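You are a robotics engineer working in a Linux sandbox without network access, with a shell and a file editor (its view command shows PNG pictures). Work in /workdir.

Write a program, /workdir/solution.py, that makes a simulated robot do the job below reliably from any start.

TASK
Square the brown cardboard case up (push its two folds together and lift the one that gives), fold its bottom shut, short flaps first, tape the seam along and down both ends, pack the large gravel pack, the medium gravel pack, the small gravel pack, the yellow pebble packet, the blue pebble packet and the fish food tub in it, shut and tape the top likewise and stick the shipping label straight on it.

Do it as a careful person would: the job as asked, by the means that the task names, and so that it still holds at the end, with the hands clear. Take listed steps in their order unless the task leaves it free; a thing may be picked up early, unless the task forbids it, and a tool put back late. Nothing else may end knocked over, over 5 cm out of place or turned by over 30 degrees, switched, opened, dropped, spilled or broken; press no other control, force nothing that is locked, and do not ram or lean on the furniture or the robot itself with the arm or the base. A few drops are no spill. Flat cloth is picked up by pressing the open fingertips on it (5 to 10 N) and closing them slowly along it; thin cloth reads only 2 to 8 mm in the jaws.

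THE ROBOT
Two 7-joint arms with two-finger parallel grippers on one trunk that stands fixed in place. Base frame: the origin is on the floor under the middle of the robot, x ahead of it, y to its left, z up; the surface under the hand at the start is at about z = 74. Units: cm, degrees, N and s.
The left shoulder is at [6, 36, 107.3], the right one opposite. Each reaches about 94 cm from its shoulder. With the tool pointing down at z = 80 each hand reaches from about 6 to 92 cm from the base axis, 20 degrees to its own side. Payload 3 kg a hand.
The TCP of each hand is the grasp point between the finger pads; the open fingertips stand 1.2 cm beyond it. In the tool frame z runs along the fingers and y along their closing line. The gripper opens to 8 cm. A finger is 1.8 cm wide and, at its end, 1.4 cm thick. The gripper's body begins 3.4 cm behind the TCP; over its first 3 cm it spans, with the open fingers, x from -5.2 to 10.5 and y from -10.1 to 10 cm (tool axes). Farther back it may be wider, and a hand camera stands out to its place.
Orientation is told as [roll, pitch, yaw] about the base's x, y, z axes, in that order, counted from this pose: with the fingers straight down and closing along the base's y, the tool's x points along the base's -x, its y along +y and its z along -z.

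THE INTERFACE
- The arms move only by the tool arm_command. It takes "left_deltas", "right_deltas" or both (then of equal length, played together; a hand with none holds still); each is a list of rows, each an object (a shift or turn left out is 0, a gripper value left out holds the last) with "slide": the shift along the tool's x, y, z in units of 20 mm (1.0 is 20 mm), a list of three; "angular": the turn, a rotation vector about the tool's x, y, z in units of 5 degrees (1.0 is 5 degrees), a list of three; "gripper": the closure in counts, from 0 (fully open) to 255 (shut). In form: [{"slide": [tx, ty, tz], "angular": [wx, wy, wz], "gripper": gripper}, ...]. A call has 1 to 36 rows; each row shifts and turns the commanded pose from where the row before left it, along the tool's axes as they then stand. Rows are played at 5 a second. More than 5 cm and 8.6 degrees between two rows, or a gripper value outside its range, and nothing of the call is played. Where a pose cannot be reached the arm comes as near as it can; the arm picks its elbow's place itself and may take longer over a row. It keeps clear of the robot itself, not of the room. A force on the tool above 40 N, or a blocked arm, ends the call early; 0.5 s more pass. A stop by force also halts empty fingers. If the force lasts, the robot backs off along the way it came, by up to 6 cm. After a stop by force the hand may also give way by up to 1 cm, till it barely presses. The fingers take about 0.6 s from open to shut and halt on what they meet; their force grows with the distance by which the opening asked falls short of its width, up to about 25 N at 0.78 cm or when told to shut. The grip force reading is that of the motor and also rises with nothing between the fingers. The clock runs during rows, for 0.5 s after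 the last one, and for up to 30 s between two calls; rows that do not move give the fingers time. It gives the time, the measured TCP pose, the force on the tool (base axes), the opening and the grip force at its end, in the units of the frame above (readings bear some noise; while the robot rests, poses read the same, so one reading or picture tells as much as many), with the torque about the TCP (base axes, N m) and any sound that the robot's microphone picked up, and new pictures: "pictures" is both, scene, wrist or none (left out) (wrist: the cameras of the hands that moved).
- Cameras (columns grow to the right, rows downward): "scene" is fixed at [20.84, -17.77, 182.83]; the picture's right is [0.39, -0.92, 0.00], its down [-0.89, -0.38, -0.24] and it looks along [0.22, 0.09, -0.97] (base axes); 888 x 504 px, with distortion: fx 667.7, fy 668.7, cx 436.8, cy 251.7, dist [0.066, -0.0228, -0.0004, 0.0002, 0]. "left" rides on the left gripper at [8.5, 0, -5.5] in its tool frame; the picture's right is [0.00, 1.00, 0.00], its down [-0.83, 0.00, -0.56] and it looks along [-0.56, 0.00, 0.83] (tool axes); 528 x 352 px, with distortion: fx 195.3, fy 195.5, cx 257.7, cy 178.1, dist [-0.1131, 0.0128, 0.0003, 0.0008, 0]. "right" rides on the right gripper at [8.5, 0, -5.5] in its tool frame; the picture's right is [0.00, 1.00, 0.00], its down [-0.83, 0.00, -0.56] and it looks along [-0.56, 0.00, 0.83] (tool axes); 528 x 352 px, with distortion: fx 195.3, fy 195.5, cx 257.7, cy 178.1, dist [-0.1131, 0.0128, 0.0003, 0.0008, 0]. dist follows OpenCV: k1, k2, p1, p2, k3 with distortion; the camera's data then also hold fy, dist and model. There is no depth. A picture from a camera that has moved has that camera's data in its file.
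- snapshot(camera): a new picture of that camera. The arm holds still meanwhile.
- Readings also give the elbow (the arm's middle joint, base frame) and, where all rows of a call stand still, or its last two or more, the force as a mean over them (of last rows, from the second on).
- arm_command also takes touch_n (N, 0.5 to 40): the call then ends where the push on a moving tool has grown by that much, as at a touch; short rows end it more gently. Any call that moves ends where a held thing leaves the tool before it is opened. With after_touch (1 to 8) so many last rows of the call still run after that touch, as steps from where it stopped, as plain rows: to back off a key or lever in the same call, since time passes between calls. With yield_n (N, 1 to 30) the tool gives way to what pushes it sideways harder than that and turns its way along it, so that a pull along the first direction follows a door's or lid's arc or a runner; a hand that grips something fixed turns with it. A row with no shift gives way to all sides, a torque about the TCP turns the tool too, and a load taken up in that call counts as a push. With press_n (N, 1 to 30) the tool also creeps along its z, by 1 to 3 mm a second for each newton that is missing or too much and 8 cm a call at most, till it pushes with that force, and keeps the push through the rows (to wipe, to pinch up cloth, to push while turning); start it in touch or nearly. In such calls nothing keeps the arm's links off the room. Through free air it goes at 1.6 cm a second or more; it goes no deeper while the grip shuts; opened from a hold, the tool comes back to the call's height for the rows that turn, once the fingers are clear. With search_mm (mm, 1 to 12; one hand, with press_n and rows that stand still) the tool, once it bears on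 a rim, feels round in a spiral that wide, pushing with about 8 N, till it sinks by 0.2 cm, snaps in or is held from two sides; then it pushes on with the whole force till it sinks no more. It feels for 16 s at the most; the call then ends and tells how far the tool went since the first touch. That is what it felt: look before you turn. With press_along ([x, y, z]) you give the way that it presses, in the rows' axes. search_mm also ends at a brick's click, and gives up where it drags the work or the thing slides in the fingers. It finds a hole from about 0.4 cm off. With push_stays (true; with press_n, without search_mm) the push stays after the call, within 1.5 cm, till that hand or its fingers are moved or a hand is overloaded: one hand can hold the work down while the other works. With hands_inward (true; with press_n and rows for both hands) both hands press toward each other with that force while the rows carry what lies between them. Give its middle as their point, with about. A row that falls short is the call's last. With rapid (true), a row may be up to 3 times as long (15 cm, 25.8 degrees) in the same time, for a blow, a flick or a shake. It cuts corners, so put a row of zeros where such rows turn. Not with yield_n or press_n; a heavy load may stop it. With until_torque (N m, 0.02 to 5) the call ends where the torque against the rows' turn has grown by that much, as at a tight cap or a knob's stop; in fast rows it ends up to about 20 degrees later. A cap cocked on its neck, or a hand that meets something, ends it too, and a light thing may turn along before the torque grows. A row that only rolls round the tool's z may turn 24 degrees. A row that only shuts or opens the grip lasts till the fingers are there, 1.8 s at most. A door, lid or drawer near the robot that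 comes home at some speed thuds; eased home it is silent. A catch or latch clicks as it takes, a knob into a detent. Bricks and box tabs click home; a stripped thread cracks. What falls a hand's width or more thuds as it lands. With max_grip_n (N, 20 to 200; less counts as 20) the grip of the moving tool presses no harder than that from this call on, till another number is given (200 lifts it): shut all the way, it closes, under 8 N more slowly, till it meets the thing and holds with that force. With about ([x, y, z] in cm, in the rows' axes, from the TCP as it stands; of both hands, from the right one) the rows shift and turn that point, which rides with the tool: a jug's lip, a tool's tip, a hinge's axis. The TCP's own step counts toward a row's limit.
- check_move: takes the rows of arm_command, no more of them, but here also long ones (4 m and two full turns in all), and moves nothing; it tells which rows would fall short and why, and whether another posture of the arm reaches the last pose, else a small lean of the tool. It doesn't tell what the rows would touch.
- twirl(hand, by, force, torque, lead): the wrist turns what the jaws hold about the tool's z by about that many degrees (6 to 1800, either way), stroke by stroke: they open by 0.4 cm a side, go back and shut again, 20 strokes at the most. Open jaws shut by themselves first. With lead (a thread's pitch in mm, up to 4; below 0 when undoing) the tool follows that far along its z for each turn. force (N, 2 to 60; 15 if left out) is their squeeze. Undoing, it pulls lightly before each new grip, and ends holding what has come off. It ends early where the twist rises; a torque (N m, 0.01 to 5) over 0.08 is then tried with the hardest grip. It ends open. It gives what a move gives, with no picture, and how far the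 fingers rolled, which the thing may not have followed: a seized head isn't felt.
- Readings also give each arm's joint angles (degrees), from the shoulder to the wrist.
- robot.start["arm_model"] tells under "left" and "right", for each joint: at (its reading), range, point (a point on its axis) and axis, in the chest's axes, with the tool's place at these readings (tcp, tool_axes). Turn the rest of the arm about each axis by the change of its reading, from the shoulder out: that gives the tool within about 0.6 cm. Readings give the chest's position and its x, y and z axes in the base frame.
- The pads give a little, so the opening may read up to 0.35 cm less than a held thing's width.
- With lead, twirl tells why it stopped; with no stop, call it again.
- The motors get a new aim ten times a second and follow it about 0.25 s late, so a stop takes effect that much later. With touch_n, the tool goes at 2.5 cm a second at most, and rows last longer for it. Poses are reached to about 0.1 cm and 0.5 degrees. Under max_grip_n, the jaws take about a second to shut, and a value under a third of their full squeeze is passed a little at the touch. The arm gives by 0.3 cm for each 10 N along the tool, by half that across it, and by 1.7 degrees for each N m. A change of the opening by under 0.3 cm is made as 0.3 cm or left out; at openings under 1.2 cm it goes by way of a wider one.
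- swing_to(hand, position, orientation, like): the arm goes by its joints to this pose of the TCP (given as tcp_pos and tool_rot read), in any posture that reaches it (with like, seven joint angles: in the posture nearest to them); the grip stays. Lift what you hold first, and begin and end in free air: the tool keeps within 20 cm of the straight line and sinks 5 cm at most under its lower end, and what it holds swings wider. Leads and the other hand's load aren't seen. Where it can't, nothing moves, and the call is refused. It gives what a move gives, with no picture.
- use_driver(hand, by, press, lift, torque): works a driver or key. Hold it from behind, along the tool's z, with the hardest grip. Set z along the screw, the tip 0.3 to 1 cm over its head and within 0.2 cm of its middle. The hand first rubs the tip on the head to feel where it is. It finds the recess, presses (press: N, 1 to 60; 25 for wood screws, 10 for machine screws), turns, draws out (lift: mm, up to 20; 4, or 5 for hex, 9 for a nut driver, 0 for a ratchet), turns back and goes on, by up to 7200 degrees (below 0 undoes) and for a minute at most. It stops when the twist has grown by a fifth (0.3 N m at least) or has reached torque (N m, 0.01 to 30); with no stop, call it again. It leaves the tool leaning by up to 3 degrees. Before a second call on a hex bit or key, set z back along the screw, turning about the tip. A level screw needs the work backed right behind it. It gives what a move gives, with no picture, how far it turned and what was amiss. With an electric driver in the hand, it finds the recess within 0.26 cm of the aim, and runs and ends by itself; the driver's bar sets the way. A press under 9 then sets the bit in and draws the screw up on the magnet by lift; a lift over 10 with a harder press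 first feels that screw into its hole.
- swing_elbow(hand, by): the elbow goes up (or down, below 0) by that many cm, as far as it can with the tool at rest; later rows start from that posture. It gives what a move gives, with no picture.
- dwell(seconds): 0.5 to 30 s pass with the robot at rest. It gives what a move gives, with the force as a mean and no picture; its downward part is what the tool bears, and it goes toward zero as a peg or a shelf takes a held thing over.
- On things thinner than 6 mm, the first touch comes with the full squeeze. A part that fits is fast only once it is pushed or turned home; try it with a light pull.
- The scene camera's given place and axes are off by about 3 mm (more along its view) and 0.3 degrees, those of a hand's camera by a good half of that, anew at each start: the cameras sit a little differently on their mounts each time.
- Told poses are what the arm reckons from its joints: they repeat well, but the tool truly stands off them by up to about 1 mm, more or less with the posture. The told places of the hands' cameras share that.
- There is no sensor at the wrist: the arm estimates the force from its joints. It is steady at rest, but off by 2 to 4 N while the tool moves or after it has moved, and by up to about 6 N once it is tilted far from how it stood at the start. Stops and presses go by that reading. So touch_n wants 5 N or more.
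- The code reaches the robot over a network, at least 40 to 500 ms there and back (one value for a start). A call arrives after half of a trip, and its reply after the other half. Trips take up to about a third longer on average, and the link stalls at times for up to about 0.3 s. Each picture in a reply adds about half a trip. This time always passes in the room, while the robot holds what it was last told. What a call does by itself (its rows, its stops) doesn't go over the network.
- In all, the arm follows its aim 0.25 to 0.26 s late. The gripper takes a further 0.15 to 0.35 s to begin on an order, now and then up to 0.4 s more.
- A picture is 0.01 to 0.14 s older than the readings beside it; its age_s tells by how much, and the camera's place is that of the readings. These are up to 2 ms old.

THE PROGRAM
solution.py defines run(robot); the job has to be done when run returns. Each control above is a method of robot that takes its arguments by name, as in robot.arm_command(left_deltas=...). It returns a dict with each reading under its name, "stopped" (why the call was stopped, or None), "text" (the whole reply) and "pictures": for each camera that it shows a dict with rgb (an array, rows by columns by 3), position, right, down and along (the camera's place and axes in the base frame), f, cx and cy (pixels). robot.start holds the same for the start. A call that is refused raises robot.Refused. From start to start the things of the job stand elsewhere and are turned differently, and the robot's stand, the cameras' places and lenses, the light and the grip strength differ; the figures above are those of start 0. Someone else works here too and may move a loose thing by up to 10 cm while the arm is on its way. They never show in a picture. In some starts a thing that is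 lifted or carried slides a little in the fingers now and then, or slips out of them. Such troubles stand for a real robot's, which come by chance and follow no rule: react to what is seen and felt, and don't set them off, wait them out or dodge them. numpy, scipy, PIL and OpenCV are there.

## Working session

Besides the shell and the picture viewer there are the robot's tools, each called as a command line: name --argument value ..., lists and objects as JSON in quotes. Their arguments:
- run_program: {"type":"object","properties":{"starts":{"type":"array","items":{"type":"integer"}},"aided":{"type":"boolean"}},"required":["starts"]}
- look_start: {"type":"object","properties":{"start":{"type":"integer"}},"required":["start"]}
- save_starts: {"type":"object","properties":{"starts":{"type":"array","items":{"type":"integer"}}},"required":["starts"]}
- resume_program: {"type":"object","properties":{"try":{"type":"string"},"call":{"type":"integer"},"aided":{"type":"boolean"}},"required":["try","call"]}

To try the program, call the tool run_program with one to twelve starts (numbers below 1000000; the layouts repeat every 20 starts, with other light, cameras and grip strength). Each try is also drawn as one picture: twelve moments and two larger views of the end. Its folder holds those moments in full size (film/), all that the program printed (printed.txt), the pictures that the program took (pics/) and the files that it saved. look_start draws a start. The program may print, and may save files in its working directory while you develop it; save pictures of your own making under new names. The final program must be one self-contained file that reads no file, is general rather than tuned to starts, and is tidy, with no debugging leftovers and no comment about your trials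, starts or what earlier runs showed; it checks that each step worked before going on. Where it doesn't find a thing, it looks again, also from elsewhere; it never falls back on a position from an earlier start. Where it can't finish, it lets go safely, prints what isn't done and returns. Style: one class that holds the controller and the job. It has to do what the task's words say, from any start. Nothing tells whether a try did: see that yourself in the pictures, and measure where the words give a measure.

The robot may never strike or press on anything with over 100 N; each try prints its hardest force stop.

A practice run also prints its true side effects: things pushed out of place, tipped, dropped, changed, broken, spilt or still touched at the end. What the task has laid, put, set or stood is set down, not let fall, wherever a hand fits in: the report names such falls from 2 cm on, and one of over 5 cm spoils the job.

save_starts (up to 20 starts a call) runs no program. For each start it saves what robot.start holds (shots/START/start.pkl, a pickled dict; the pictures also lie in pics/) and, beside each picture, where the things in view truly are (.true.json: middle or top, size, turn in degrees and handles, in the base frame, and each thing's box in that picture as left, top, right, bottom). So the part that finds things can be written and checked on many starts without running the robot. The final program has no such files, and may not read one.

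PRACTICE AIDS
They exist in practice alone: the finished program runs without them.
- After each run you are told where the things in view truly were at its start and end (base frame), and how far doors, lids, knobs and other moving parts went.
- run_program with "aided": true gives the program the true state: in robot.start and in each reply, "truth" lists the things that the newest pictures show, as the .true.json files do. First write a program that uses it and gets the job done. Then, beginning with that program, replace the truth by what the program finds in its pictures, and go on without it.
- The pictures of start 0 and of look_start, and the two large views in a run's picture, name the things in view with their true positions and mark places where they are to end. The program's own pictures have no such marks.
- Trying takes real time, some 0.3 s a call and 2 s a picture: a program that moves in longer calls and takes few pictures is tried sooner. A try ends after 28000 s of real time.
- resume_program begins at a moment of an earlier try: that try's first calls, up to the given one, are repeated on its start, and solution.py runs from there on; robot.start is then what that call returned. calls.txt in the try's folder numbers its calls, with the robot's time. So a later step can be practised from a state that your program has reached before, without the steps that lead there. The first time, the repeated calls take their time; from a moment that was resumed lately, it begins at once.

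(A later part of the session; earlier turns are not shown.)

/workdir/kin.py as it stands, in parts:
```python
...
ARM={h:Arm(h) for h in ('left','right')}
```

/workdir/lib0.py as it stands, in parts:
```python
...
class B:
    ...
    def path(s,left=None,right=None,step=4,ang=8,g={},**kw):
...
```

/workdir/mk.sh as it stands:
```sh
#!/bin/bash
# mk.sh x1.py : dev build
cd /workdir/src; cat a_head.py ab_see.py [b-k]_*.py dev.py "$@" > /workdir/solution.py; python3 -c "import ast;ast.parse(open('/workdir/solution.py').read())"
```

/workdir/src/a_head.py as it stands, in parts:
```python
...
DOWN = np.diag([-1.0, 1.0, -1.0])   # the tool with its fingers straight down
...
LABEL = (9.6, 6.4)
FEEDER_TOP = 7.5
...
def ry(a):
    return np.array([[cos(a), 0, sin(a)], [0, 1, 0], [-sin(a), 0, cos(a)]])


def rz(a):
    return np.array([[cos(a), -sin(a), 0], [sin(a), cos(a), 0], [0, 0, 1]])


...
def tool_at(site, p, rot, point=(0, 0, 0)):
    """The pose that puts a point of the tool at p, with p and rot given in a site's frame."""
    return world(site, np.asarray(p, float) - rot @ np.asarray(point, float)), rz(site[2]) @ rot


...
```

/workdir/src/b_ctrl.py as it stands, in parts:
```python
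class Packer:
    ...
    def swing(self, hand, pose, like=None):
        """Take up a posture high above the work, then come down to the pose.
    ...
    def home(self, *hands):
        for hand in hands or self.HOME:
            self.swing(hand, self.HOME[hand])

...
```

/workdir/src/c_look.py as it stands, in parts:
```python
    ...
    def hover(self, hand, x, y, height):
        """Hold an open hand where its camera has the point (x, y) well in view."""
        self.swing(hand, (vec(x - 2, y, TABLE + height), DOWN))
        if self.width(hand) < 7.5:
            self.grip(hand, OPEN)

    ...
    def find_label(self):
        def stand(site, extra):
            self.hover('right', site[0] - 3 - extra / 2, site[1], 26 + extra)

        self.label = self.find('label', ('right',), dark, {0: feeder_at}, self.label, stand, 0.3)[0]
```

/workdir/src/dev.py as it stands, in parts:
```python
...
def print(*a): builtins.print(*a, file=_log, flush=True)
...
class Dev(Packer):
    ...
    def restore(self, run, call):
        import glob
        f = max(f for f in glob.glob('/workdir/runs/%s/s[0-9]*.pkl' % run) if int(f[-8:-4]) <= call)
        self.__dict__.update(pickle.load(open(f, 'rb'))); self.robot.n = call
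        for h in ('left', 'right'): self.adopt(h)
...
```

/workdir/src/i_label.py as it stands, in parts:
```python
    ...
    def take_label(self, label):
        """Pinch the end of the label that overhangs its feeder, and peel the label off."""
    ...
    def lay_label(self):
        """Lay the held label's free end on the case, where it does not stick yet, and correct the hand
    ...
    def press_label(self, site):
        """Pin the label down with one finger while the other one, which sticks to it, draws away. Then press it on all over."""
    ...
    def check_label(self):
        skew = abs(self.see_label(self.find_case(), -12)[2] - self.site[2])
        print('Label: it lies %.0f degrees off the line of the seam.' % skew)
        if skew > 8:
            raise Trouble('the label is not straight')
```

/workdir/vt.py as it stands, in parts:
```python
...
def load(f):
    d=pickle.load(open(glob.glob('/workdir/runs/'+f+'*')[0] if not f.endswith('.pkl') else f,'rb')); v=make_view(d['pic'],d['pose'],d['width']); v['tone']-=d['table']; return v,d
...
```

```bash
cd /workdir; cat src/c_look.py src/d_square.py src/f_flaps.py
```

```text
    # ---- looking ----

    def picture(self, hand):
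        return self.robot.snapshot(camera=hand)['pictures'][hand]

    def look(self, *hands):
        views = []
        for hand in hands:
            view = make_view(self.picture(hand), self.pose(hand), self.width(hand))
            if hand not in self.table:
                self.table[hand] = table_tone(view)
            view['tone'] -= self.table[hand]
            views.append(view)
        return views

    def hover(self, hand, x, y, height):
        """Hold an open hand where its camera has the point (x, y) well in view."""
        self.swing(hand, (vec(x - 2, y, TABLE + height), DOWN))
        if self.width(hand) < 7.5:
            self.grip(hand, OPEN)

    def survey(self):
        """Find the table's edge and the rough places of all things, from high above."""
        for ahead in (0, 12):
            for hand, (p, _) in self.HOME.items():
                self.hover(hand, p[0] + 2 + ahead, p[1], p[2] - TABLE + ahead / 2)
            views = self.look('left', 'right')
            self.edge = self.edge or table_edge(views)
            self.site, case = fit(weigh(views, card), lambda p: placed(p, FLAT), (52, 0, 0), (5, 5, 12), (4, 4, 2))
            self.gun, gun = fit(weigh(views[1:], vivid), lambda p: placed(p, GUN), (55, -60, 10), (3, 3, 15), (7, 6, 2))
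            self.label, label = fit(weigh(views[1:], dark), feeder_at, (70, -50, 0), (3, 3, 10), (6, 5))
            self.goods.update(self.spot_goods(views[0], GOODS, placed(self.site, FLAT), self.site[1] - 5))
            if min(case, gun, label) > 0.3 and len(self.goods) == len(GOODS):
                return
        if min(case, gun, label) <= 0.3 or not self.goods:
            raise Trouble('not all things of the job were found')

    def spot_goods(self, view, names, case, left_of=-80):
        """The sites of those of the named goods that lie free in the view."""
        free = outline(view, case + placed(self.gun, GUN) + placed(self.label, FEEDER))
        free = view['seen'] & (cv2.dilate(free, np.ones((7, 7), np.uint8)) == 0)
        options = []
        for name in names:
            size, colour = GOODS[name][:2]
            weights = np.float32(np.where(free, colour(view['tone']), np.nan))
            sites = search(view, weights, size, (self.edge, self.edge + 33), (left_of, 50))
            if name in self.goods:
                site, quality = settle(view, weights, size, self.goods[name])
                sites.append((site, quality + 0.15))
            options.append([(name, site, quality - 0.37) for site, quality in sites if quality > 0.37] + [None])
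        choices = [[option for option in choice if option] for choice in itertools.product(*options)]
        apart = [choice for choice in choices
                 if all(np.linalg.norm(a[1][:2] - b[1][:2]) > 4.2 for a, b in itertools.combinations(choice, 2))]
        return {name: site for name, site, _ in max(apart, key=lambda choice: sum(option[2] for option in choice))}

    def find(self, what, hands, colour, shapes, guess, stand, least=0.45, band=4):
        """Fit one of several shapes in new pictures, from elsewhere if need be. stand(site, extra) brings the
        cameras over a site. Returns the site, the shape's name and the views, once the thing lies where the
        cameras expected it."""
        def best(steps, spans=()):
            fits = [(*fit(evidence, shape, guess, steps[:len(guess)], spans, band), name) for name, shape in shapes.items()]
            return max(fits, key=lambda f: f[1])

        extra = 0
        for _ in range(6):
            stand(guess, extra)
            views = self.look(*hands)
            evidence = weigh(views, colour)
            found = best((1.5, 1.5, 4, 4))
            if found[1] < least + 0.1:
                found = max(found, best((3, 3, 15, 4), (8, 8, 12) if extra else (4, 4, 2)), key=lambda f: f[1])
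            site, quality, name = found
            if quality < least:
                extra += 5
            elif np.linalg.norm(site[:2] - guess[:2]) < 4:
                return site, name, views
            else:
                guess, extra = site, 0
            if extra > 10:
                break
        raise Trouble('the %s was not seen as it should be' % what)

    def confirm(self, what, hands, colour, shape, site, least):
        """Look once more just before taking hold of a thing, as someone may have moved it."""
        found, quality = fit(weigh(self.look(*hands), colour), shape, site, (1.5, 1.5, 4), band=9)
        self.same_place(what, site, found, quality > least)

    @staticmethod
    def same_place(what, site, found, seen):
        if not seen or np.linalg.norm(found[:2] - site[:2]) > 1.4:
            raise Trouble('the %s is no longer where it was' % what)

    def beside(self, x, y, height, extra=0):
        """Hold both cameras above the ends of something that high."""
        for hand, s in SIDES:
            self.hover(hand, x - extra / 2, y + 25 * s, min(height + 22, 44) + extra)

    def find_flat(self):
        def stand(site, extra):
            self.beside(*world(site, (0, -20, 0))[:2], 8, extra)

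        self.site = self.find('flat case', ('left', 'right'), card, {0: lambda p: placed(p, FLAT)}, self.site, stand)[0]

    def find_case(self, **state):
        """Find the case, which should now be in this state."""
        self.case.update(state)

        def stand(site, extra):
            self.beside(site[0], site[1], max(part[:, 2].max() for part in case_shape(**self.case)), extra)

        shapes = {0: lambda p: placed(p, case_shape(**self.case, shear=p[3]))}
        found, _, views = self.find('case', ('left', 'right'), card, shapes, vec(*self.site, 0), stand, 0.48, 9)
        self.site, self.shear = found[:3], found[3]
        return views

    def find_gun(self):
        """Find the tape gun. Returns its stance."""
        def stand(site, extra):
            self.hover('right', site[0] - 3 - extra / 2, site[1], 28 + extra)

        shapes = {stance: functools.partial(gun_at, stance=stance) for stance in STANCES}
        self.gun, stance, _ = self.find('tape gun', ('right',), vivid, shapes, vec(*self.gun), stand, 0.32)
        return stance

    def find_label(self):
        def stand(site, extra):
            self.hover('right', site[0] - 3 - extra / 2, site[1], 26 + extra)

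        self.label = self.find('label', ('right',), dark, {0: feeder_at}, self.label, stand, 0.3)[0]
    # ---- squaring the case ----

    def drag_flat(self, fold, by):
        """Slide the flat case to its right with the left fingertips."""
        def tips(y, z):
            return tool_at(fold, (0, y, z + TIP), rz(-90) @ DOWN)

        self.go('left', tips(-12, 12), tips(-12, 2.2), grip=OPEN)
        if not self.go('left', tips(-12, -0.3), touch_n=6, step=0.3):
            raise Trouble('the flat case was not felt')
        z = local(fold, self.aim['left'][0])[2] - TIP - 0.25
        self.go('left', tips(-12, z), tips(-12 - by, z), step=0.6)
        self.go('left', tips(-12 - by, z + 1), tips(-12 - by, 12), step=2)

    def square_up(self, fold, goal, hold=16):
        """Push the folds together and lift the right one, while the hands slide the case from
        fold to goal (both are sites of the left fold's middle). Then bend the walls past square,
        so that they spring back to square."""
        def vee(site, y, z, lean=8.0):
            return tool_at(site, (0, y, z), rx(lean) @ DOWN, (0, -4, TIP))

        def stop(site, y, z=0.2, lean=0.0):
            return tool_at(site, (0, y, z), rx(-lean) @ rz(-90) @ DOWN, (-0.9, 0, TIP))

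        def pinch(left, right, z):
            return stop(fold, left), vee(fold, right, z)

        self.both((stop(fold, 0.7, 12), vee(fold, -41.2, 12)), (stop(fold, 0.7, 5), vee(fold, -41.2, 5)), grip=OPEN)
        self.confirm('flat case', ('left', 'right'), card, lambda p: placed(p, FLAT), fold, 0.35)
        if self.both(pinch(0.7, -41.2, 0.32), step=0.5, touch_n=12):
            raise Trouble('the fingers did not get down beside the folds')
        if not self.go('right', vee(fold, -36.5, 0.32), touch_n=8, step=0.3):
            raise Trouble('the folds of the case were not felt')
        left = 0.1
        right = local(fold, self.aim['right'][0] + self.aim['right'][1] @ vec(0, -4, TIP))[1] + 0.4
        self.both(pinch(left, right, 0.32), pinch(left, right, 3), step=0.4)
        for _ in range(12):
            if self.squeeze() > 25:
                break
            left, right = left - 0.2, right + 0.1
            self.both(pinch(left, right, 3), step=0.1)
        preload = right - (left - 24 - 16 * cos(11))

        def site(t):
            rise = min(1.0, (cos(11) - cos(t)) / (cos(11) - cos(70)))
            early = ramp(t, 14, 42)
            x, y = world(fold, (0, left, 0))[:2]
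            return x + (goal[0] - x) * early, y + (goal[1] - y) * rise, fold[2] + (goal[2] - fold[2]) * early

        def at_foot(where, t):
            lean = 22 * ramp(t, 42, 70)
            return stop(where, 0, 0.2 + 0.25 * ramp(t, 25, 45) + 1.8 * sin(lean), lean)

        def on_wall(t, off=0.0):
            z = 3 + 0.7 * ramp(t, 45, 90)
            return stop(goal, off - (z - 0.5) / tan(t), z + off, 39 * ramp(t, 45, 90))

        def lifter(t, press=0.0, where=goal):
            lean = 8 + 7 * ramp(t, 15, 40)
            depth = 0.55 + (8 * sin(lean) - 0.8) * ramp(t, 10, 40)
            y = -24 - 16 * cos(t) + preload * (1 - ramp(t, 11, 34)) - 0.15 * ramp(t, 60, 80)
            y += depth * (tan(lean) * ramp(t, 11, 20) if t < 90 - lean else cos(t) / sin(t))
            return vee(where, y, 0.3 + 16 * sin(t) - depth - press, lean)

        for angles in ((14, 17, 20), (23, 26, 29, 32, 35, 38, 42), (46, 50, 55, 60), (65, 70)):
            self.both(*[(at_foot(site(t), t), lifter(t, 0, site(t))) for t in angles], step=0.5, turn=2, persist=True)
        self.wait(2)
        # Let the walls back down and set the left fingers higher, where they can follow the wall.
        self.both(*[(at_foot(goal, t), lifter(t)) for t in (65, 60, 55, 50, 45, 40)], step=0.7, turn=3, persist=True)
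        self.go('left', stop(goal, 0.8, 1.5), stop(goal, 0.5, 4), on_wall(40, 0.7), on_wall(40), step=0.7)
        for angles in ((45, 50, 55, 60), (65, 70, 75), (80, 85, 89)):
            self.both(*[(on_wall(t), lifter(t)) for t in angles], step=0.5, turn=2, persist=True)
        # The right hand now presses the case to the table, so that the left one can leave.
        self.go('right', lifter(90, 0.7), step=0.2)
        self.go('left', moved(on_wall(89), 0, 0.6, 0), step=0.15)
        self.go('left', moved(on_wall(89), 0, 3, 0.5), stop(goal, 7, 9, 39), stop(goal, 16, 24), step=2)
        for angles in ((95, 100), (105, 110, 115, 120), (125, 129, 133)):
            self.go('right', *[lifter(t, 0.8 - 0.75 * ramp(t, 92, 112)) for t in angles], step=0.7, persist=True)
        self.wait(hold)
        self.go('right', *[lifter(t, -0.4) for t in (125, 120, 115, 110, 105, 100, 95, 90, 85)], step=0.7)
        self.go('right', moved(self.aim['right'], 0, -1, 1.5), moved(self.aim['right'], 0, -3, 8), step=1.5)

    # ---- turning the case over ----

    def roll(self, start, low, goal, high, spot, slant=55, tilt=45):
        """Pinch the case between both hands by its end walls and give it a quarter turn about
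        its length, top away from the robot. low and high are the heights of the walls' middle
        before and after, and spot is where the fingers bear, (x, z) from that middle."""
        def hands(site, height, turned, gap):
            middle = vec(0, 0, height) + ry(turned) @ vec(spot[0], 0, spot[1])
            return [tool_at(site, middle + vec(0, s * (HALF_LENGTH + gap), 0),
                            ry(turned - tilt) @ rx(-s * slant) @ DOWN, (0, -1.3 * s, TIP)) for _, s in SIDES]

        self.both(hands(start, low + 14, 0, 5), hands(start, low + 2, 0, 2.5), hands(start, low, 0, 1.2), grip=SHUT)
        if not self.both(hands(start, low, 0, -1.5), touch_n=6, step=0.2):
            raise Trouble('the ends of the case were not felt')
        (left, _), (right, _) = hands(start, low, 0, 0)
        gap = (np.linalg.norm(self.aim['left'][0] - self.aim['right'][0]) - np.linalg.norm(left - right)) / 2 - 0.6
        self.both(hands(start, low, 0, gap), step=0.2)
        aloft = 16.8
        self.both(hands(start, low + 2, 0, gap), hands(start, aloft, 0, gap), hands(goal, aloft, 0, gap), step=1.5, turn=4)
        self.both(*[hands(goal, aloft, a, gap) for a in range(6, 91, 6)])
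        self.both(hands(goal, high + 0.7, 90, gap), step=1.5)
        self.both(hands(goal, high - 0.2, 90, gap), step=0.3)
        self.both(hands(goal, high, 90, 0.7), step=0.3)
        self.both(hands(goal, high + 2, 90, 2), hands(goal, high + 16, 90, 6), step=3)

    # ---- folding the flaps ----

    def fold_short_flaps(self, site, top, most=155, hold=20):
        """Bend both short flaps far into the case, so that they spring back to about level."""
        def hands(angle, reach, away=0.0):
            return [tool_at(site, (0, s * (12 - reach * sin(angle) + 0.15 * cos(angle) + away),
                                   top - 0.45 + reach * cos(angle) + 0.15 * sin(angle)),
                            rx(-s * 15) @ DOWN, (0, -s * (5.4 - 1.4 * ramp(angle, 80, 100)), TIP))
                    for _, s in SIDES]

        self.both(hands(0, 14, 3), hands(0, 5.5, 2.5), grip=OPEN)
        for angles in (range(0, 61, 10), (70, 80, 90), (100, 110, 120, 130), (138, (138 + most) / 2, most)):
            self.both(*[hands(a, 5.5 - 2 * ramp(a, 20, 90)) for a in angles], step=0.7, persist=True)
        self.wait(hold)
        self.both(*[hands(a, 3.5) for a in (130, 110, 90, 70)], step=0.7)
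        self.both([moved(self.aim[hand], 0, 3 * s, 12) for hand, s in SIDES], step=2)

    def reach_across(self, poses):
        """Get ready for the left hand at the near flap and the right at the far one, elbow out of the way."""
        self.go('left', moved(poses[0], 0, 22, 4), grip=OPEN)
        self.swing('right', moved(poses[1], 0, -12, 0), [-62, 60, 100, 98, -53, 102, -140])

    def fold_long_flaps(self, site, top, hold=8):
        """Lay both long flaps down, the near one with the left hand and the far one with the right."""
        def hands(angle, reach, away=0.0):
            lean = 10 + 25 * ramp(angle, 0, 60)
            return [tool_at(site, (-s * (8.15 - reach * sin(angle) + 0.15 * cos(angle) + away), 4 * s,
                                   top - 0.15 + reach * cos(angle) + 0.15 * sin(angle)),
                            ry(-s * lean) @ rz(90 - 90 * s) @ DOWN, (1.8 * ramp(angle, 50, 60) - 0.9, 0, TIP))
                    for _, s in SIDES]

        self.reach_across(hands(0, 16, 3))
        self.both(hands(0, 16, 3), hands(0, 6, 2), grip=OPEN)
        for angles in ((0, 10, 20), (30, 40, 50, 60), (70, 80, 85, 90, 93)):
            self.both(*[hands(a, 6 - 1.5 * ramp(a, 20, 90)) for a in angles], step=0.7, persist=True)
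        self.wait(hold)
        self.both(*[hands(a, 4.5) for a in (75, 60, 45, 30)], step=0.7)
        self.both([moved(self.aim[hand], -2.5 * s, 0, 8) for hand, s in SIDES], step=2)


    def flare_flaps(self, site, top, most=100, hold=6):
        """Bend all four top flaps outward, so that a hand can work in the case."""
        def short(angle, reach, back=0.0):
            return [tool_at(site, (0, s * (11.85 + reach * sin(angle) - back),
                                   top - 0.45 + reach * cos(angle) + 0.15 * sin(angle)),
                            rx(-s * 10) @ DOWN, (0, -s * 4, TIP)) for _, s in SIDES]

        def long(angle, reach, back=0.0):
            return [tool_at(site, (-s * (8 + reach * sin(angle) - back), 4 * s,
                                   top - 0.15 + reach * cos(angle) + 0.15 * sin(angle)),
                            ry(-s * (20 - 20 * ramp(angle, 20, 70))) @ rz(90 - 90 * s) @ DOWN, (0.9, 0, TIP))
                    for _, s in SIDES]

        for hands in (short, long):
            if hands is long:
                self.reach_across(hands(0, 14, 1.5))
            self.both(hands(0, 14, 1.5), hands(0, 6, 1.5), grip=OPEN, step=2)
            for angles in ((0, 15, 30), (45, 60, 75), (90, most)):
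                self.both(*[hands(a, 6 - 1.5 * ramp(a, 20, 90)) for a in angles], step=0.7, persist=True)
            self.wait(hold)
            self.both(*[hands(a, 4.5) for a in (85, 70, 55, 40)], step=0.7)
            self.both([moved(self.aim[hand], 0, 0, 10) for hand, _ in SIDES], step=2)

    def shut_top(self, site, top):
        """Shut the top of the full case. The short flaps cannot be creased flat over the goods, so
        one hand or the other always holds them down. It ends with the left hand on both long flaps."""
        def arc(hinge, level, angle, reach):
            """Where a fingertip bears on a flap from outside: distance from the middle, and height."""
            if angle < 0:
                return hinge + 0.15 - 8 * sin(angle), level + 8 * cos(angle) - 2
            reach = 6 + (reach - 6) * ramp(angle, 20, 90)
            return hinge - reach * sin(angle) + 0.15 * cos(angle), level + reach * cos(angle) + 0.15 * sin(angle)

        def right_short(angle):
            y, z = arc(12, top - 0.45, angle, 3.5)
            return tool_at(site, (6.3, -y, z), rx(20) @ rz(180) @ DOWN, (0, 1.4 * ramp(angle, 80, 100) - 5.4, TIP))

        def left_short(angle):
            y, z = arc(12, top - 0.45, angle, 8)
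            return tool_at(site, (-5.5, y, z), DOWN, (0, 4, TIP))

        def far(angle):
            x, z = arc(8.15, top - 0.15, angle, 4.5)
            return tool_at(site, (x, -7.5, z), ry(10 + 25 * ramp(angle, 0, 60)) @ rz(180) @ DOWN,
                           (1.8 * ramp(angle, 50, 60) - 0.9, 0, TIP))

        def near(angle):
            x, z = arc(8.15, top - 0.15, angle, 4.15)
            return tool_at(site, (-x, 8, z), rx(-20) @ rz(-90) @ DOWN, (0.9, -4, TIP))

        def sweep(hand, pose, outward, last):
            start = pose(-66)
            wide = start[0] + rz(site[2]) @ vec(*outward, 0), start[1]
            self.go(hand, moved(wide, 0, 0, 10), wide, step=2)
            for angles in ((-66, -55, -45, -30, -15), (0, 15, 30, 45, 60), (70, 80, 85, last)):
                self.go(hand, *[pose(a) for a in angles], step=0.7, persist=True)

        self.swing('right', moved(right_short(-66), 0, 0, 20), [-62, 60, 100, 98, -53, 102, -140])
        self.grip('right', OPEN)
        sweep('right', right_short, (0, -1), 100)
        self.go('left', moved(left_short(-66), 0, 0, 20), grip=OPEN)
        sweep('left', left_short, (0, 1), 90)
        self.shift('left', 0, 0, -1.5, step=0.5)
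        self.go('right', moved(right_short(90), 0, -1, 2), moved(right_short(90), 0, -10, 14), step=2)
        self.go('right', moved(far(-66), 0, -12, 12), grip=SHUT)
        self.shift('left', 0, 0, 0.9, step=0.5)
        sweep('right', far, (1, 0), 91)
        self.go('left', moved(left_short(90), 0, 0, 5), moved(left_short(90), -8, 16, 14), step=2)
        self.swing('left', moved(near(-66), 0, 6, 12), [-45, 15, 0, 100, 0, 60, 45])
        sweep('left', near, (-1, 0), 90)
        self.shift('left', 0, 0, -0.5, step=0.2)
        self.go('right', moved(far(90), 1, 0, 3), moved(far(90), 3, -14, 14), step=2)
```

```bash
cd /workdir; cat src/g_tape.py; cat tmp/t21.py; cat sm.sh lg.sh
```

```text
    # ---- taping ----

    @staticmethod
    def on_handle(gun, back=0.0, up=0.0):
        """The grasp of the lying tape gun, slanted so that the handle's end bears on the hand."""
        return tool_at(gun, (-3.2, -1.7, 2.9 + up), ry(-21) @ DOWN, (0, 0, back))

    def topple_gun(self, stance):
        """Tip the tape gun over by its roll: onto its right side, unless that takes it far from its place."""
        roll = stance[0]
        along = local(self.gun, gun_at(self.gun, stance)[0][1].mean(axis=0))[0]
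        way = sin(roll) if sin(roll) * local(self.gun, (*self.gun_place[:2], TABLE))[1] > -8 else -sin(roll)

        def tips(across, z):
            return tool_at(self.gun, (along, across * way, z), rz(90 * way) @ DOWN, (-0.9, 0, TIP))

        self.swing('right', tips(-6, 20))
        self.go('right', tips(-6, 7.3), tips(-3.6, 7.3), grip=SHUT, step=1.5)
        self.go('right', tips(2.6, 10.8), step=0.5)
        self.go('right', tips(2.6, 20), step=2)

    def relay_gun(self, roll):
        """Lift the tape gun by the end of its handle until it hangs, and lay it in its place, right side up."""
        def hand(site, roll, rise, lean=0.0, lift=0.0):
            return tool_at(site, (15 - 28 * cos(rise), -1.7 * cos(roll), 2.9 + 27 * sin(rise) + lift),
                           ry(-lean) @ rz(roll) @ DOWN)

        gun, place = self.gun, self.gun_place
        self.swing('right', hand(gun, roll, 0, lift=12))
        self.go('right', hand(gun, roll, 0, lift=4), grip=closure(6))
        self.go('right', hand(gun, roll, 0), step=0.5, touch_n=12)
        self.grip('right', SHUT)
        if not self.holds_gun():
            raise Trouble('the tape gun is not in the fingers')
        self.go('right', *[hand(gun, roll, rise) for rise in (15, 30, 45, 60)], hand(gun, roll, 60, lift=7), step=2)
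        over = hand(place, 0, 60, lift=9)[0]
        yaws = np.linspace(wrap(gun[2] + roll + 25) - 25, place[2], 4)
        self.go('right', *[(over, rz(yaw) @ DOWN) for yaw in yaws], hand(place, 0, 70, 45, 6), step=2, turn=6)
        self.go('right', *[hand(place, 0, rise, 0.65 * rise) for rise in (70, 60, 45, 30, 15, 5)], step=1.5)
        self.go('right', hand(place, 0, 0, lift=-0.3), step=0.5, touch_n=10)
        self.grip('right', closure(5))
        self.go('right', hand(place, 0, 0, lift=14), step=2)
        self.gun = place

    def ready_gun(self):
        """Find the tape gun and see to it that it lies as it should."""
        for _ in range(4):
            stance = self.find_gun()
            roll = stance[0]
            self.gun_place = self.gun_place or tuple(self.gun)
            if abs(roll) == 90:
                self.topple_gun(stance)
            elif roll or abs(wrap(self.gun[2] - self.gun_place[2])) > 45:
                self.relay_gun(roll)
            else:
                return
        raise Trouble('the tape gun does not lie as it should')

    def take_gun(self):
        gun = self.gun
        self.swing('right', self.on_handle(gun, 12, 14), [-35, 0, 0, 125, 0, 55, -45])
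        self.go('right', self.on_handle(gun, 12), self.on_handle(gun, 4), grip=OPEN)
        self.confirm('tape gun', ('right',), vivid, lambda p: placed(p, GUN), gun, 0.14)
        if self.go('right', self.on_handle(gun), step=0.5, touch_n=12):
            raise Trouble('the fingers met the tape gun too early')
        self.grip('right', SHUT)
        if not self.holds_gun():
            raise Trouble('the tape gun is not in the fingers')
        self.go('right', self.on_handle(gun, up=3), step=0.7)
        self.go('right', self.on_handle(gun, up=24), step=2)

    def check_gun(self):
        sag = gun_sag(self.look('right')[0], self.pose('right'))
        if sag is None or abs(sag) > 1.3:
            raise Trouble('the tape gun does not sit right in the fingers')
        self.sag, self.unloaded = sag, self.force('right')

    def return_gun(self):
        place = self.gun_place
        self.go('right', self.on_handle(place, up=24), self.on_handle(place, up=10), step=2, turn=5)
        sag = gun_sag(self.look('right')[0], self.pose('right'))
        self.go('right', self.on_handle(place, up=2 + (8 if sag is None else max(sag, 0))), step=1)
        self.go('right', self.on_handle(place, up=-0.3), step=0.4, touch_n=8)
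        self.grip('right', closure(4))
        self.go('right', self.on_handle(place, 6), step=1.5, grip=OPEN)
        self.go('right', self.on_handle(place, 12, 14))
        self.gun = place

    def on_seam(self, z):
        """The left hand with one finger over each long flap."""
        return tool_at(self.site, (0, 8, z), rx(-20) @ rz(-90) @ DOWN, (0.9, 0, TIP))

    def over_seam(self, top):
        self.swing('left', self.on_seam(top + 14), [-45, 15, 0, 100, 0, 60, 45])

    def hold_seam(self, top):
        self.over_seam(top)
        self.go('left', self.on_seam(top + 7), grip=OPEN)
        self.go('left', self.on_seam(top + 0.1), step=0.7)
        self.go('left', self.on_seam(top - 0.5), step=0.2)

    def roller(self, top, y, z, slope):
        """The right hand with the gun's roller at y along the seam and z over it, the handle at this slope."""
        gun = np.column_stack([(0, cos(slope), -sin(slope)), (0, sin(slope), cos(slope)), (1, 0, 0)])
        return tool_at(self.site, vec(0, y, top + z + 0.25) + gun @ vec(-17.3, 3.35, self.sag - 0.7), gun @ ry(-21) @ DOWN)

    def bear_on(self, pose, first, last, step):
        """Go on from pose(first) in small steps until the tape is heard to take or the roller bears hard.
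        Returns where that was, or first if neither happened."""
        before = self.rips
        for value in np.arange(first, last, step):
            self.go('right', pose(value), step=0.4, turn=2)
            if self.rips > before or np.linalg.norm(self.force('right') - self.unloaded) > 11:
                return value
        return first

    def tack(self, top):
        """Join the long flaps with a short piece of tape, so that the left hand can let go of them."""
        roller = functools.partial(self.roller, top)
        self.go('right', roller(-16, 6, 55), step=3, turn=6)
        self.check_gun()
        self.go('right', roller(-2, 6, 55), roller(-2, 2.5, 55), step=2)
        before = self.rips
        z = self.bear_on(lambda z: roller(-2, z, 55), 1.1, -0.3, -0.2)
        for y in (-6, -10):
            z = self.bear_on(lambda z: roller(y, z, 55), z - 0.1, -0.5, -0.2)
        self.go('right', roller(-10, 11, 55), step=1)
        self.go('right', roller(-14, 7, 55), step=2)
        if self.rips < before + 3:
            raise Trouble('the tape did not take')
        self.shift('left', 0, 0, 8, step=2)

    def run_tape(self, top):
        """Run a strip up the left end, along the seam and down the right end, while the left hand steadies the case."""
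        roller, end = functools.partial(self.roller, top), HALF_LENGTH

        def steady(x, z):
            return tool_at(self.site, (x, 8, top + z), rz(-30) @ ry(-55) @ DOWN, (0.9, 0, TIP))

        def corner(angle, radius, slope):
            return roller(end - 0.3 + radius * cos(angle), radius * sin(angle) - 0.3, slope)

        self.go('right', roller(-14, 7, 55), step=3, turn=6)
        self.check_gun()
        self.go('left', steady(-6.3, 8), steady(-6.3, 1), step=2, grip=SHUT)
        self.go('left', steady(-6.3, -0.9), step=0.2)
        self.go('right', roller(10, 6, 70), roller(15, 2, 82), roller(15, -5, 83), step=2, turn=5)
        y = self.bear_on(lambda y: roller(y, -5, 83), end, end - 1, -0.4)
        y = self.bear_on(lambda y: roller(y, -3, 79), y, end - 1, -0.4)
        self.go('right', roller(y, -1, 68), step=0.4, turn=2)
        self.go('right', corner(0, 0.7, 62), corner(30, 1, 58), corner(60, 1, 55), corner(90, 0.85, 55), step=0.3, turn=3)
        z = 0.55
        for y in (10.5, 9, 7, 3, -1, -5, -9):
            z = self.bear_on(lambda z: roller(y, z, 50), z, -0.3, -0.2)
        self.go('right', roller(-12, z, 50), step=1)
        # The left hand moves into the line of the push that is to come.
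        self.go('left', steady(-6.3, 1.2), steady(-0.5, 1.2), step=0.7)
        self.go('left', steady(-0.5, -0.8), step=0.2)
        self.go('right', roller(-end - 1, 1, 40), roller(-end - 2, 0, 25), roller(-end - 2, -1, 12), step=0.7, turn=5)
        y = -end - 1.4
        for z in (-1.3, -3.4, -5.5):
            y = self.bear_on(lambda y: roller(y, z, 12), y, 0.3 - end, 0.15)
        self.go('right', roller(-end - 3, -5, 20), roller(-17, 3, 45), roller(-17, 8, 55), step=1)
        self.go('left', steady(-0.5, 10), step=2)

    def holds_gun(self):
        return 1.7 < self.width('right') < 2.7

    def use_gun(self, top, works):
        """Do the works with the tape gun and lay it back. If it shifts in the fingers or leaves them, take it anew."""
        def use():
            self.take_gun()
            while works:
                works[0](top)
                works.pop(0)
            self.return_gun()

        def recover():
            if self.tack in works:
                self.shift('left', 0, 0, 1, step=0.3)
                self.adopt('left')
                self.go('left', self.on_seam(top - 0.5), step=0.2)
            else:
                self.rise('left', TABLE + top + 10)
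            self.let_go_right()
            self.ready_gun()

        self.ready_gun()
        self.retry(use, 7, recover)

    def let_go_right(self):
        if self.holds_gun():
            self.rise('right', self.ALOFT)
            self.return_gun()
        else:
            self.back_out('right')

    def seal(self, top, shut, state):
        """Tape the end that is up. shut() closes its flaps and leaves the left hand on them."""
        bare = 2 * HALF_LENGTH
        for _ in range(3):
            if bare > HALF_LENGTH:
                shut()
                self.use_gun(top, [self.tack, self.run_tape])
            else:
                self.over_seam(top)
                self.use_gun(top, [self.run_tape])
            bare, legs = tape_lengths(self.find_case(**state), self.site, top)
            print('Tape: %.1f cm of the seam are bare, and it runs %.1f and %.1f cm down the ends.' % (bare, *legs))
            if bare <= 0.5 and min(legs) >= 5:
                return
        raise Trouble('the tape does not cover the seam and both ends')
import sys; sys.path.insert(0,'/workdir')
from vt import *
from kin import ARM
A=ARM['right']
def at_label(label, along, up): return tool_at(label, (along - LABEL[0] / 2, 0, FEEDER_TOP + up), ry(-45) @ rz(-90) @ DOWN)
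for lab in ((61.5,-45,0),(66.5,-55,0),(81.5,-45,0)):
    S=A.sols(*at_label(lab,-3,1.9),n=60); S.sort(key=lambda q:-A.margin(q)); print(lab); seen=[]
    for q in S:
        if any(abs(q-s).max()<45 for s in seen): continue
        seen.append(q)
        Q,ok=A.track([at_label(lab,-3,u) for u in np.arange(2,36,2)],q)
        Q2,ok2=A.track([at_label(lab,a,1.9) for a in np.arange(-3,3,1)]+[at_label(lab,2.5,u) for u in range(3,10,2)],q)
        print('  ',np.round(q).astype(int),'m%.0f'%A.margin(q),'elbow',np.round(A.fk(q)[2][3]),'up',len(Q),'%.0f'%min(map(A.margin,Q)),np.round(Q[-1]).astype(int),ok2,'%.0f'%min(map(A.margin,Q2)))
        if len(seen)>4: break
#!/bin/bash
# short summary of the last n runs
for d in $(ls -d /workdir/runs/* | sort | tail -${1:-1}); do echo "== $(basename $d)"; python3 - $d <<'P'
import sys,re
L=open(sys.argv[1]+'/log.txt').read().split('\n'); out=[]; goods=[]; skip=False
for l in L:
    if skip and l.startswith('    q'): skip=False; continue
    skip=False
    if l.startswith('rise') and 'fell short' in l: skip=True; continue
    m=re.match(r'c\d+ (\w+) err\S+ \S+ \S+ in\((.*)\) t(\d+)',l)
    if m: goods.append('%s(%s)t%s'%(m[1][0],m[2],m[3])); continue
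    if l.startswith('Tape'): out.append('tape '+' '.join(re.findall(r'\d+\.\d',l))); continue
    if l.startswith('survey') or l.startswith('confirm') or l.startswith('Label') or not l.strip(): continue
    m=re.match(r'c\d+ (flat case|case|tape gun|label)\(.*err\((\S+) (\S+) (\S+)\) q(\S+)(.*)',l)
    if m:
        e=[abs(float(x)) if x!='nan' else 0 for x in m.groups()[1:4]]; st=dict((k,float(v)) for k,v in re.findall(r'(\w+)=(\S+)',m[6]))
        odd=[k for k,v in st.items() if not (87.5<v<95 or 48<v<57 and k[1]=='B' or -64<v<-52 or abs(v)<4)]
        if max(e[:2])<0.7 and e[2]<2.5 and not odd and float(m[5])>0.45 and '(0, 0, 2.9)' in l+('(0, 0, 2.9)' if m[1]!='tape gun' else ''): continue
    if l.startswith('  truth packed'): continue
    out.append(l[:200])
print('\n'.join(out)); print(' '.join(goods))
P
done
#!/bin/bash
# lg.sh nruns nlines width [grep]
for d in $(ls -d /workdir/runs/* | sort | tail -${1:-1}); do echo "== $(basename $d)"; grep -E "${4:-.}" $d/log.txt | tail -${2:-60} | sed -E "s/ tNone//; s/[bflr]B=(8[89]|9[0-4]) //g; s/[lrb]W=(8[7-9]|9[0-3]) //g; s/[bflr]T=-?[12] //g" | cut -c1-${3:-200}; tail -4 $d/printed.txt 2>/dev/null | cut -c1-200; done
```

```bash
cd /workdir; cat > tmp/t22.py <<'E'
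import sys; sys.path.insert(0,'/workdir')
from vt import *
from kin import ARM
import json,glob
A=ARM['right']; print(A.lim.T)
def at_label(label, along, up): return tool_at(label, (along - LABEL[0] / 2, 0, FEEDER_TOP + up), ry(-45) @ rz(-90) @ DOWN)
labs=[]
for s in range(20):
    T={}
    for f in glob.glob('/workdir/shots/%d/**/*.true.json'%s,recursive=True):
        d=json.load(open(f))
        for t in (d if isinstance(d,list) else d.get('things',[])): T[t['name']]=t
    l=[t for n,t in T.items() if 'label' in n]
    print(s,[(t['name'][:14],np.round(t.get('centre') or t.get('top'),1).tolist(),t.get('yaw')) for t in l][:1])
E
python3 tmp/t22.py; cat > src/x18.py <<'E'
def main(b):
    b.restore('107_start17', 465); b.verbose = True
    def take():
        b.find_label()
        b.swing('right', b.at_label(b.label, -4, 15), [85, 53, -100, 146, 110, 45, 0]); print(b.reply['right_joint angles'], b.reply['right_elbow'])
        b.take_label(b.label); print(b.reply['right_joint angles'], b.reply['right_elbow'])
        return b.lay_label()
    b.hover('left', b.site[0], b.site[1] + 24, 27)
    site = take(); print(b.reply['right_joint angles'], b.reply['right_elbow'])
    b.home('left'); b.verbose = False
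    b.press_label(site); print(b.reply['right_joint angles'], b.reply['right_elbow'])
    b.check_label()
E
./mk.sh x18.py
```

```text
[[-164.  -99. -164.    6. -164.  -33. -209.]
 [ 164.   99.  164.  174.  164.  179.  119.]]
0 [('shipping label', [66.5, -55.0, 81.5], -90.0)]
1 [('shipping label', [63.6, -49.3, 81.5], -88.0)]
2 [('shipping label', [71.5, -45.0, 81.5], -90.0)]
3 [('shipping label', [66.9, -50.0, 81.5], -90.0)]
4 [('shipping label', [72.0, -44.7, 81.5], -89.0)]
5 [('shipping label', [76.5, -50.0, 81.5], -90.0)]
6 [('shipping label', [81.5, -45.0, 81.5], -90.0)]
7 [('shipping label', [69.5, -44.8, 81.5], -90.0)]
8 [('shipping label', [81.5, -45.0, 81.5], -90.0)]
9 [('shipping label', [81.5, -45.0, 81.5], -90.0)]
10 [('shipping label', [66.5, -45.0, 81.5], -90.0)]
11 [('shipping label', [66.5, -45.0, 81.5], -90.0)]
12 [('shipping label', [63.4, -44.9, 81.5], -89.0)]
13 [('shipping label', [74.5, -44.9, 81.5], -89.0)]
14 [('shipping label', [64.8, -44.0, 81.5], -91.0)]
15 [('shipping label', [61.5, -55.0, 81.5], -90.0)]
16 [('shipping label', [71.5, -45.0, 81.5], -90.0)]
17 [('shipping label', [61.5, -45.0, 81.5], -90.0)]
18 [('shipping label', [61.5, -45.0, 81.5], -90.0)]
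19 [('shipping label', [61.5, -45.0, 81.5], -90.0)]
```

resume_program --try "107_start17" --call 465 --aided true

```text
start 17: the program ran to its end; ended at 1014 s after 55 calls; force stops 0; side effects: none; picture: runs/108_start17/film.png
truly, at the start (base frame, cm): brown cardboard case middle [44.0, -10.0, 74.1], turned -90.0 degrees; large gravel pack middle [32.7, 12.0, 76.3], turned -92.0 degrees; brown cardboard case inside top [39.5, -10.0, 82.3], turned -90.0 degrees; medium gravel pack middle [41.0, 12.0, 76.0], turned -89.0 degrees; small gravel pack middle [49.3, 12.0, 75.8], turned -86.0 degrees; yellow pebble packet middle [32.7, 22.7, 75.7], turned -88.0 degrees; blue pebble packet middle [41.0, 22.7, 75.7], turned -93.0 degrees; fish food tub middle [49.3, 22.7, 76.3], turned -90.0 degrees; shipping label middle [61.5, -45.0, 81.5], turned -90.0 degrees; teal t-shirt middle [71.1, 32.9, 77.4], its own corners (two of the hem, then the upper outer ends) [[72.3, 29.7, 75.2], [72.9, 32.3, 74.5], [79.7, 38.8, 74.5], [61.2, 30.2, 74.6]], the middle of its top edge [69.4, 37.3, 74.6], 21% lying open; pink washing tub middle [71.0, 32.8, 77.5], turned 0.0 degrees; brown cardboard case back top flap middle [53.1, -26.0, 75.0], turned to 0.0 degrees (shut 90.0, open 0.0); cardboard case leaflet middle [74.0, -12.0, 87.3], turned -90.0 degrees; order tray middle [41.0, 16.5, 74.6], turned -90.0 degrees; brown cardboard case back wall middle [44.0, -26.0, 75.0], turned to 178.0 degrees (shut 90.0, open 0.0); label feeder middle [65.0, -45.0, 77.7], turned -90.0 degrees
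truly, at the end (base frame, cm): shipping label middle [41.2, -21.5, 84.3], turned 4.0 degrees; brown cardboard case right top flap middle [46.0, -29.7, 83.8], turned to 89.9 degrees (shut 90.0, open 0.0); brown cardboard case left top flap middle [45.3, -13.5, 83.8], turned to 89.9 degrees (shut 90.0, open 0.0); brown cardboard case left wall middle [45.1, -9.5, 79.1], turned to 89.5 degrees (shut 90.0, open 0.0); brown cardboard case right wall middle [46.3, -33.7, 79.1], turned to 89.5 degrees (shut 90.0, open 0.0); blue tape gun middle [44.1, -57.0, 76.9], turned 10.0 degrees; brown cardboard case back top flap middle [41.6, -21.9, 84.1], turned to 90.1 degrees (shut 90.0, open 0.0); brown cardboard case front top flap middle [49.8, -21.3, 84.1], turned to 89.9 degrees (shut 90.0, open 0.0); order tray middle [41.0, 16.5, 74.6], turned -90.0 degrees; label feeder middle [65.0, -45.0, 77.7], turned -90.0 degrees; brown cardboard case back wall middle [37.5, -22.1, 79.1], turned to 90.5 degrees (shut 90.0, open 0.0); cardboard case leaflet middle [75.1, -12.2, 87.3], turned -87.0 degrees
truly, parts that move: brown cardboard case back top flap turns from 90 (shut) to 0 (open) degrees: 0 at the start, -98.3 to 90.3 on the way, 90.1 at the end; brown cardboard case back wall turns from 90 (shut) to 0 (open) degrees: 178 at the start, 46.1 to 178 on the way, 90.5 at the end; brown cardboard case front top flap turns from 90 (shut) to 0 (open) degrees: 0 at the start, -98.4 to 90 on the way, 89.9 at the end; brown cardboard case left top flap turns from 90 (shut) to 0 (open) degrees: 0 at the start, -97.9 to 101.7 on the way, 89.9 at the end; brown cardboard case back bottom flap turns from 90 (shut) to 0 (open) degrees: 0 at the start, 0 to 90.3 on the way, 90 at the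 end; brown cardboard case left wall turns from 90 (shut) to 0 (open) degrees: 2 at the start, 2 to 133.9 on the way, 89.5 at the end; brown cardboard case left bottom flap turns from 90 (shut) to 0 (open) degrees: 0 at the start, 0 to 150 on the way, 89.7 at the end; brown cardboard case front bottom flap turns from 90 (shut) to 0 (open) degrees: 0 at the start, 0 to 90.5 on the way, 90 at the end
```

```bash
cd /workdir; ./lg.sh 1 50 200
```

```text
== 108_start17
rise:513 L(43.7 3.5 116.0) F(1 0 -2) bT=90 fT=90 lT=90 rT=90 
hover:582 L(43.6 2.5 101.0) F(1 2 0) bT=90 fT=90 lT=90 rT=90 
rise:513 R(43.9 -46.5 116.1) F(0 -1 0) bT=90 fT=90 lT=90 
hover:582 R(56.3 -45.1 100.1) F(0 0 0) bT=90 lT=90 rT=90 
c472 label(61.1 -45.1 0.3)  err(-0.4 -0.1 0.3) q0.53 
rise:513 R(56.2 -45.1 116.1) F(0 0 0) bT=90 fT=90 lT=90 
take:1583 R(52.2 -45.2 96.5) F(-2 1 2) fT=90 lT=90 rT=90 
[95.8, 42.2, -100.4, 153.7, 119.3, 38.5, -7.8] [12.0, -15.19, 131.7]
take_labe:1260 R(53.2 -45.2 83.3) F(-1 0 1) w4.00 fT=90 lT=90 rT=90 
take_labe:1262 R(57.6 -45.1 83.3) F(-2 2 0) w4.00 fT=90 lT=90 
take_labe:1264 R(57.6 -45.1 83.7) F(-2 2 11) w0.08 fT=90 lT=90 
take_labe:1265 R(58.6 -45.1 90.3) F(-3 2 0) bT=90 fT=90 lT=90 
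take_labe:1266 R(52.1 -45.2 95.4) F(-2 1 -1) bT=90 fT=90 lT=90 
[94.5, 39.4, -98.7, 153.3, 121.0, 36.6, -10.7] [12.59, -16.3, 132.5]
lay_label:1294 R(41.5 -23.2 93.3) F(1 -2 -2) bT=90 fT=90 lT=90 
lay_label:1295 R(41.6 -24.8 87.7) F(3 3 -2) bT=90 fT=90 lT=90 
c484 label seen (-0.1 0.4 0.4) q0.49 true ('(-0.3 1.2 -0.2)', 6)
[108.1, 32.2, -96.7, 155.9, 78.9, 63.9, -53.9] [8.81, -18.21, 134.61]
rise:513 L(43.6 2.6 116.0) F(1 0 -2) bT=90 fT=90 lT=90 
home:539 L(34.0 19.9 116.0) F(1 1 -1) bT=90 fT=90 lT=90 
[136.9, 46.0, -121.0, 153.5, 43.9, 62.6, -110.8] [-3.61, -17.3, 132.31]
c520 case(45.6 -21.8 3.6 0.8)  err(-0.1 -0.2 0.8) q0.82 bT=90 fT=90 lT=90 rT=90
c520 label seen (-0.3 0.4 0.6) q0.72 true ('(-0.2 0.5 0.4)', 0)
Label: it lies 1 degrees off the line of the seam.
confirm  labe 0.6/0.71
```

```bash
cd /workdir; grep -n -A12 "^GOODS" src/ab_see.py; grep -v "^confirm" runs/107_start1/log.txt | tail -30 | cut -c1-220; ls runs/107_start1/ | tr '\n' ' ' | cut -c1-600
```

```text
291:GOODS = {
292-    'large gravel pack': ((10.8, 5.4, 3.9), black, 10, -28, (-0.9, -6.0, 4.9)),
293-    'medium gravel pack': ((9.2, 5.0, 3.3), black, 24, 31, (0.5, 5.8, 4.8)),
294-    'small gravel pack': ((7.0, 4.4, 2.8), black, 24, 0, (0.8, 0.0, 3.0)),
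295-    'yellow pebble packet': ((7.6, 4.7, 2.6), yellow, 8, -20, (-0.8, -6.5, 7.6)),
296-    'blue pebble packet': ((7.6, 4.7, 2.6), blue, 10, 21, (-0.8, 6.2, 7.1)),
297-    'fish food tub': ((4.8, 4.8, 3.8), red, 15, 0, (0.5, 0.0, 6.3)),
298-}
299-
300-
301-def goods_shape(size):
302-    return [drum(0, 0, size[0] / 2, (TRAY_FLOOR, TRAY_FLOOR + size[2]))] if size[0] == size[1] else pillow(size)
303-
c300 yellow err(-0.2 0.3 -0.5) in(-0.6 -7.0 5.8) t3
place:1209 L(36.8 4.3 87.3) F(-2 0 -5) w4.58 R(30.0 -62.0 116.1) F(-1 0 1) bB=90 bT=-57 lB=90 lT=-57 lW=90 c309 TROUBLE the left hand fell short of its aim
    q (-98 -27 141 119 -162 -32 32) (-15 -42 -25 140 -17 80 -31) []
Trying again, as the left hand fell short of its aim.
rise:513 L(36.8 4.5 88.0) F(0 -2 -4) w4.58 R(30.0 -62.0 116.1) F(-1 0 1) bB=90 bT=-57 lB=90 lT=-57 lW=90 c310 TROUBLE the left hand fell short of its aim
    q (-97 -26 140 120 -163 -33 33) (-15 -42 -25 140 -17 80 -31) []
let_go_le:1222 L(36.6 5.4 88.4) F(1 -3 -2) w4.58 R(30.0 -62.0 116.1) F(-1 -1 2) bB=90 bT=-57 lB=90 lT=-57 lW=90 c311 TROUBLE the left hand fell short of its aim
    q (-98 -24 139 122 -163 -33 31) (-15 -42 -25 140 -17 80 -31) []
Trying again, as the left hand fell short of its aim.
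rise:513 L(36.6 5.5 88.8) F(-1 -2 -3) w4.58 R(30.0 -62.0 116.1) F(-1 0 1) bB=90 bT=-57 lB=90 lT=-57 lW=90 c312 TROUBLE the left hand fell short of its aim
    q (-97 -24 139 122 -164 -33 32) (-15 -42 -25 140 -17 80 -31) []
let_go_le:1222 L(36.4 6.5 89.1) F(0 -2 -4) w4.58 R(30.0 -62.0 116.1) F(-2 0 1) bB=90 bT=-57 lB=90 lT=-57 lW=90 c313 TROUBLE the left hand fell short of its aim
    q (-97 -22 138 124 -164 -33 30) (-15 -42 -25 140 -17 80 -31) []
Trying again, as the left hand fell short of its aim.
rise:513 L(36.5 6.5 89.7) F(-1 -2 -3) w4.58 R(30.0 -62.0 116.1) F(-1 0 1) bB=90 bT=-57 lB=90 lT=-57 lW=90 c314 TROUBLE the left hand fell short of its aim
    q (-97 -21 138 124 -164 -33 30) (-15 -42 -25 140 -17 80 -31) []
let_go_le:1222 L(36.3 7.5 90.2) F(-1 -1 -2) w4.58 R(30.0 -62.0 116.1) F(-1 0 0) bB=90 bT=-57 lB=90 lT=-57 lW=90 c315 TROUBLE the left hand fell short of its aim
    q (-96 -19 136 125 -164 -33 30) (-15 -42 -25 140 -17 80 -31) []
Trying again, as the left hand fell short of its aim.
rise:513 L(36.3 7.5 90.8) F(-1 -1 -4) w4.58 R(30.0 -62.0 116.1) F(-1 0 0) bB=90 bT=-57 lB=90 lT=-57 lW=90 c316 TROUBLE the left hand fell short of its aim
    q (-96 -18 136 126 -165 -33 30) (-15 -42 -25 140 -17 80 -31) []
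let_go_le:1222 L(36.2 8.3 91.3) F(0 -2 -3) w4.58 R(30.0 -62.0 116.1) F(-2 0 0) bB=90 bT=-57 lB=90 lT=-57 lW=90 c317 TROUBLE the left hand fell short of its aim
    q (-95 -16 134 127 -165 -33 28) (-15 -42 -25 140 -17 80 -31) []
Trying again, as the left hand fell short of its aim.
rise:513 L(36.2 8.3 91.4) F(0 -1 -3) w4.58 R(30.0 -62.0 116.1) F(-1 0 0) bB=90 bT=-57 lB=90 lT=-57 lW=90 c318 TROUBLE the left hand fell short of its aim
    q (-95 -16 134 127 -165 -33 28) (-15 -42 -25 140 -17 80 -31) []
let_go_le:1222 L(36.1 9.2 91.9) F(0 -2 -4) w4.58 R(30.0 -62.0 116.1) F(0 -1 0) bT=-57 lB=90 lT=-57 lW=90 rT=-57 c319 TROUBLE the left hand fell short of its aim
    q (-94 -14 132 128 -165 -33 28) (-15 -42 -25 140 -17 80 -31) []
ABORT the left hand fell short of its aim ['do_pack:1383', 'pack:1474', 'pack:1245', 'retry:558', 'recover:1242', 'let_go_left:1222', 'go:499']
  truth abort t=736 bT=-57 lB=90 lT=-57 lW=90 rT=-57
abort.png abort_left.pkl abort_right.pkl abort_scene.pkl calls.txt film film.png log.txt pics printed.txt s0008.pkl s0052.pkl s0071.pkl s0099.pkl s0107.pkl s0173.pkl s0192.pkl s0211.pkl s0238.pkl s0244.pkl s0258.pkl s0272.pkl s0286.pkl s0300.pkl solution.py v01_survey_left.pkl v02_survey_right.pkl v03_find_flat_left.pkl v04_find_flat_right.pkl v05_square_up_left.pkl v06_square_up_right.pkl v07_find_case_left.pkl v08_find_case_right.pkl v09_find_case_left.pkl v10_find_case_right.pkl v11_find_case_left.pkl v12_find_case_right.pkl v13_find_gun_right.pkl v14_take_gun_right.pkl v15_check_gun_right.
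```

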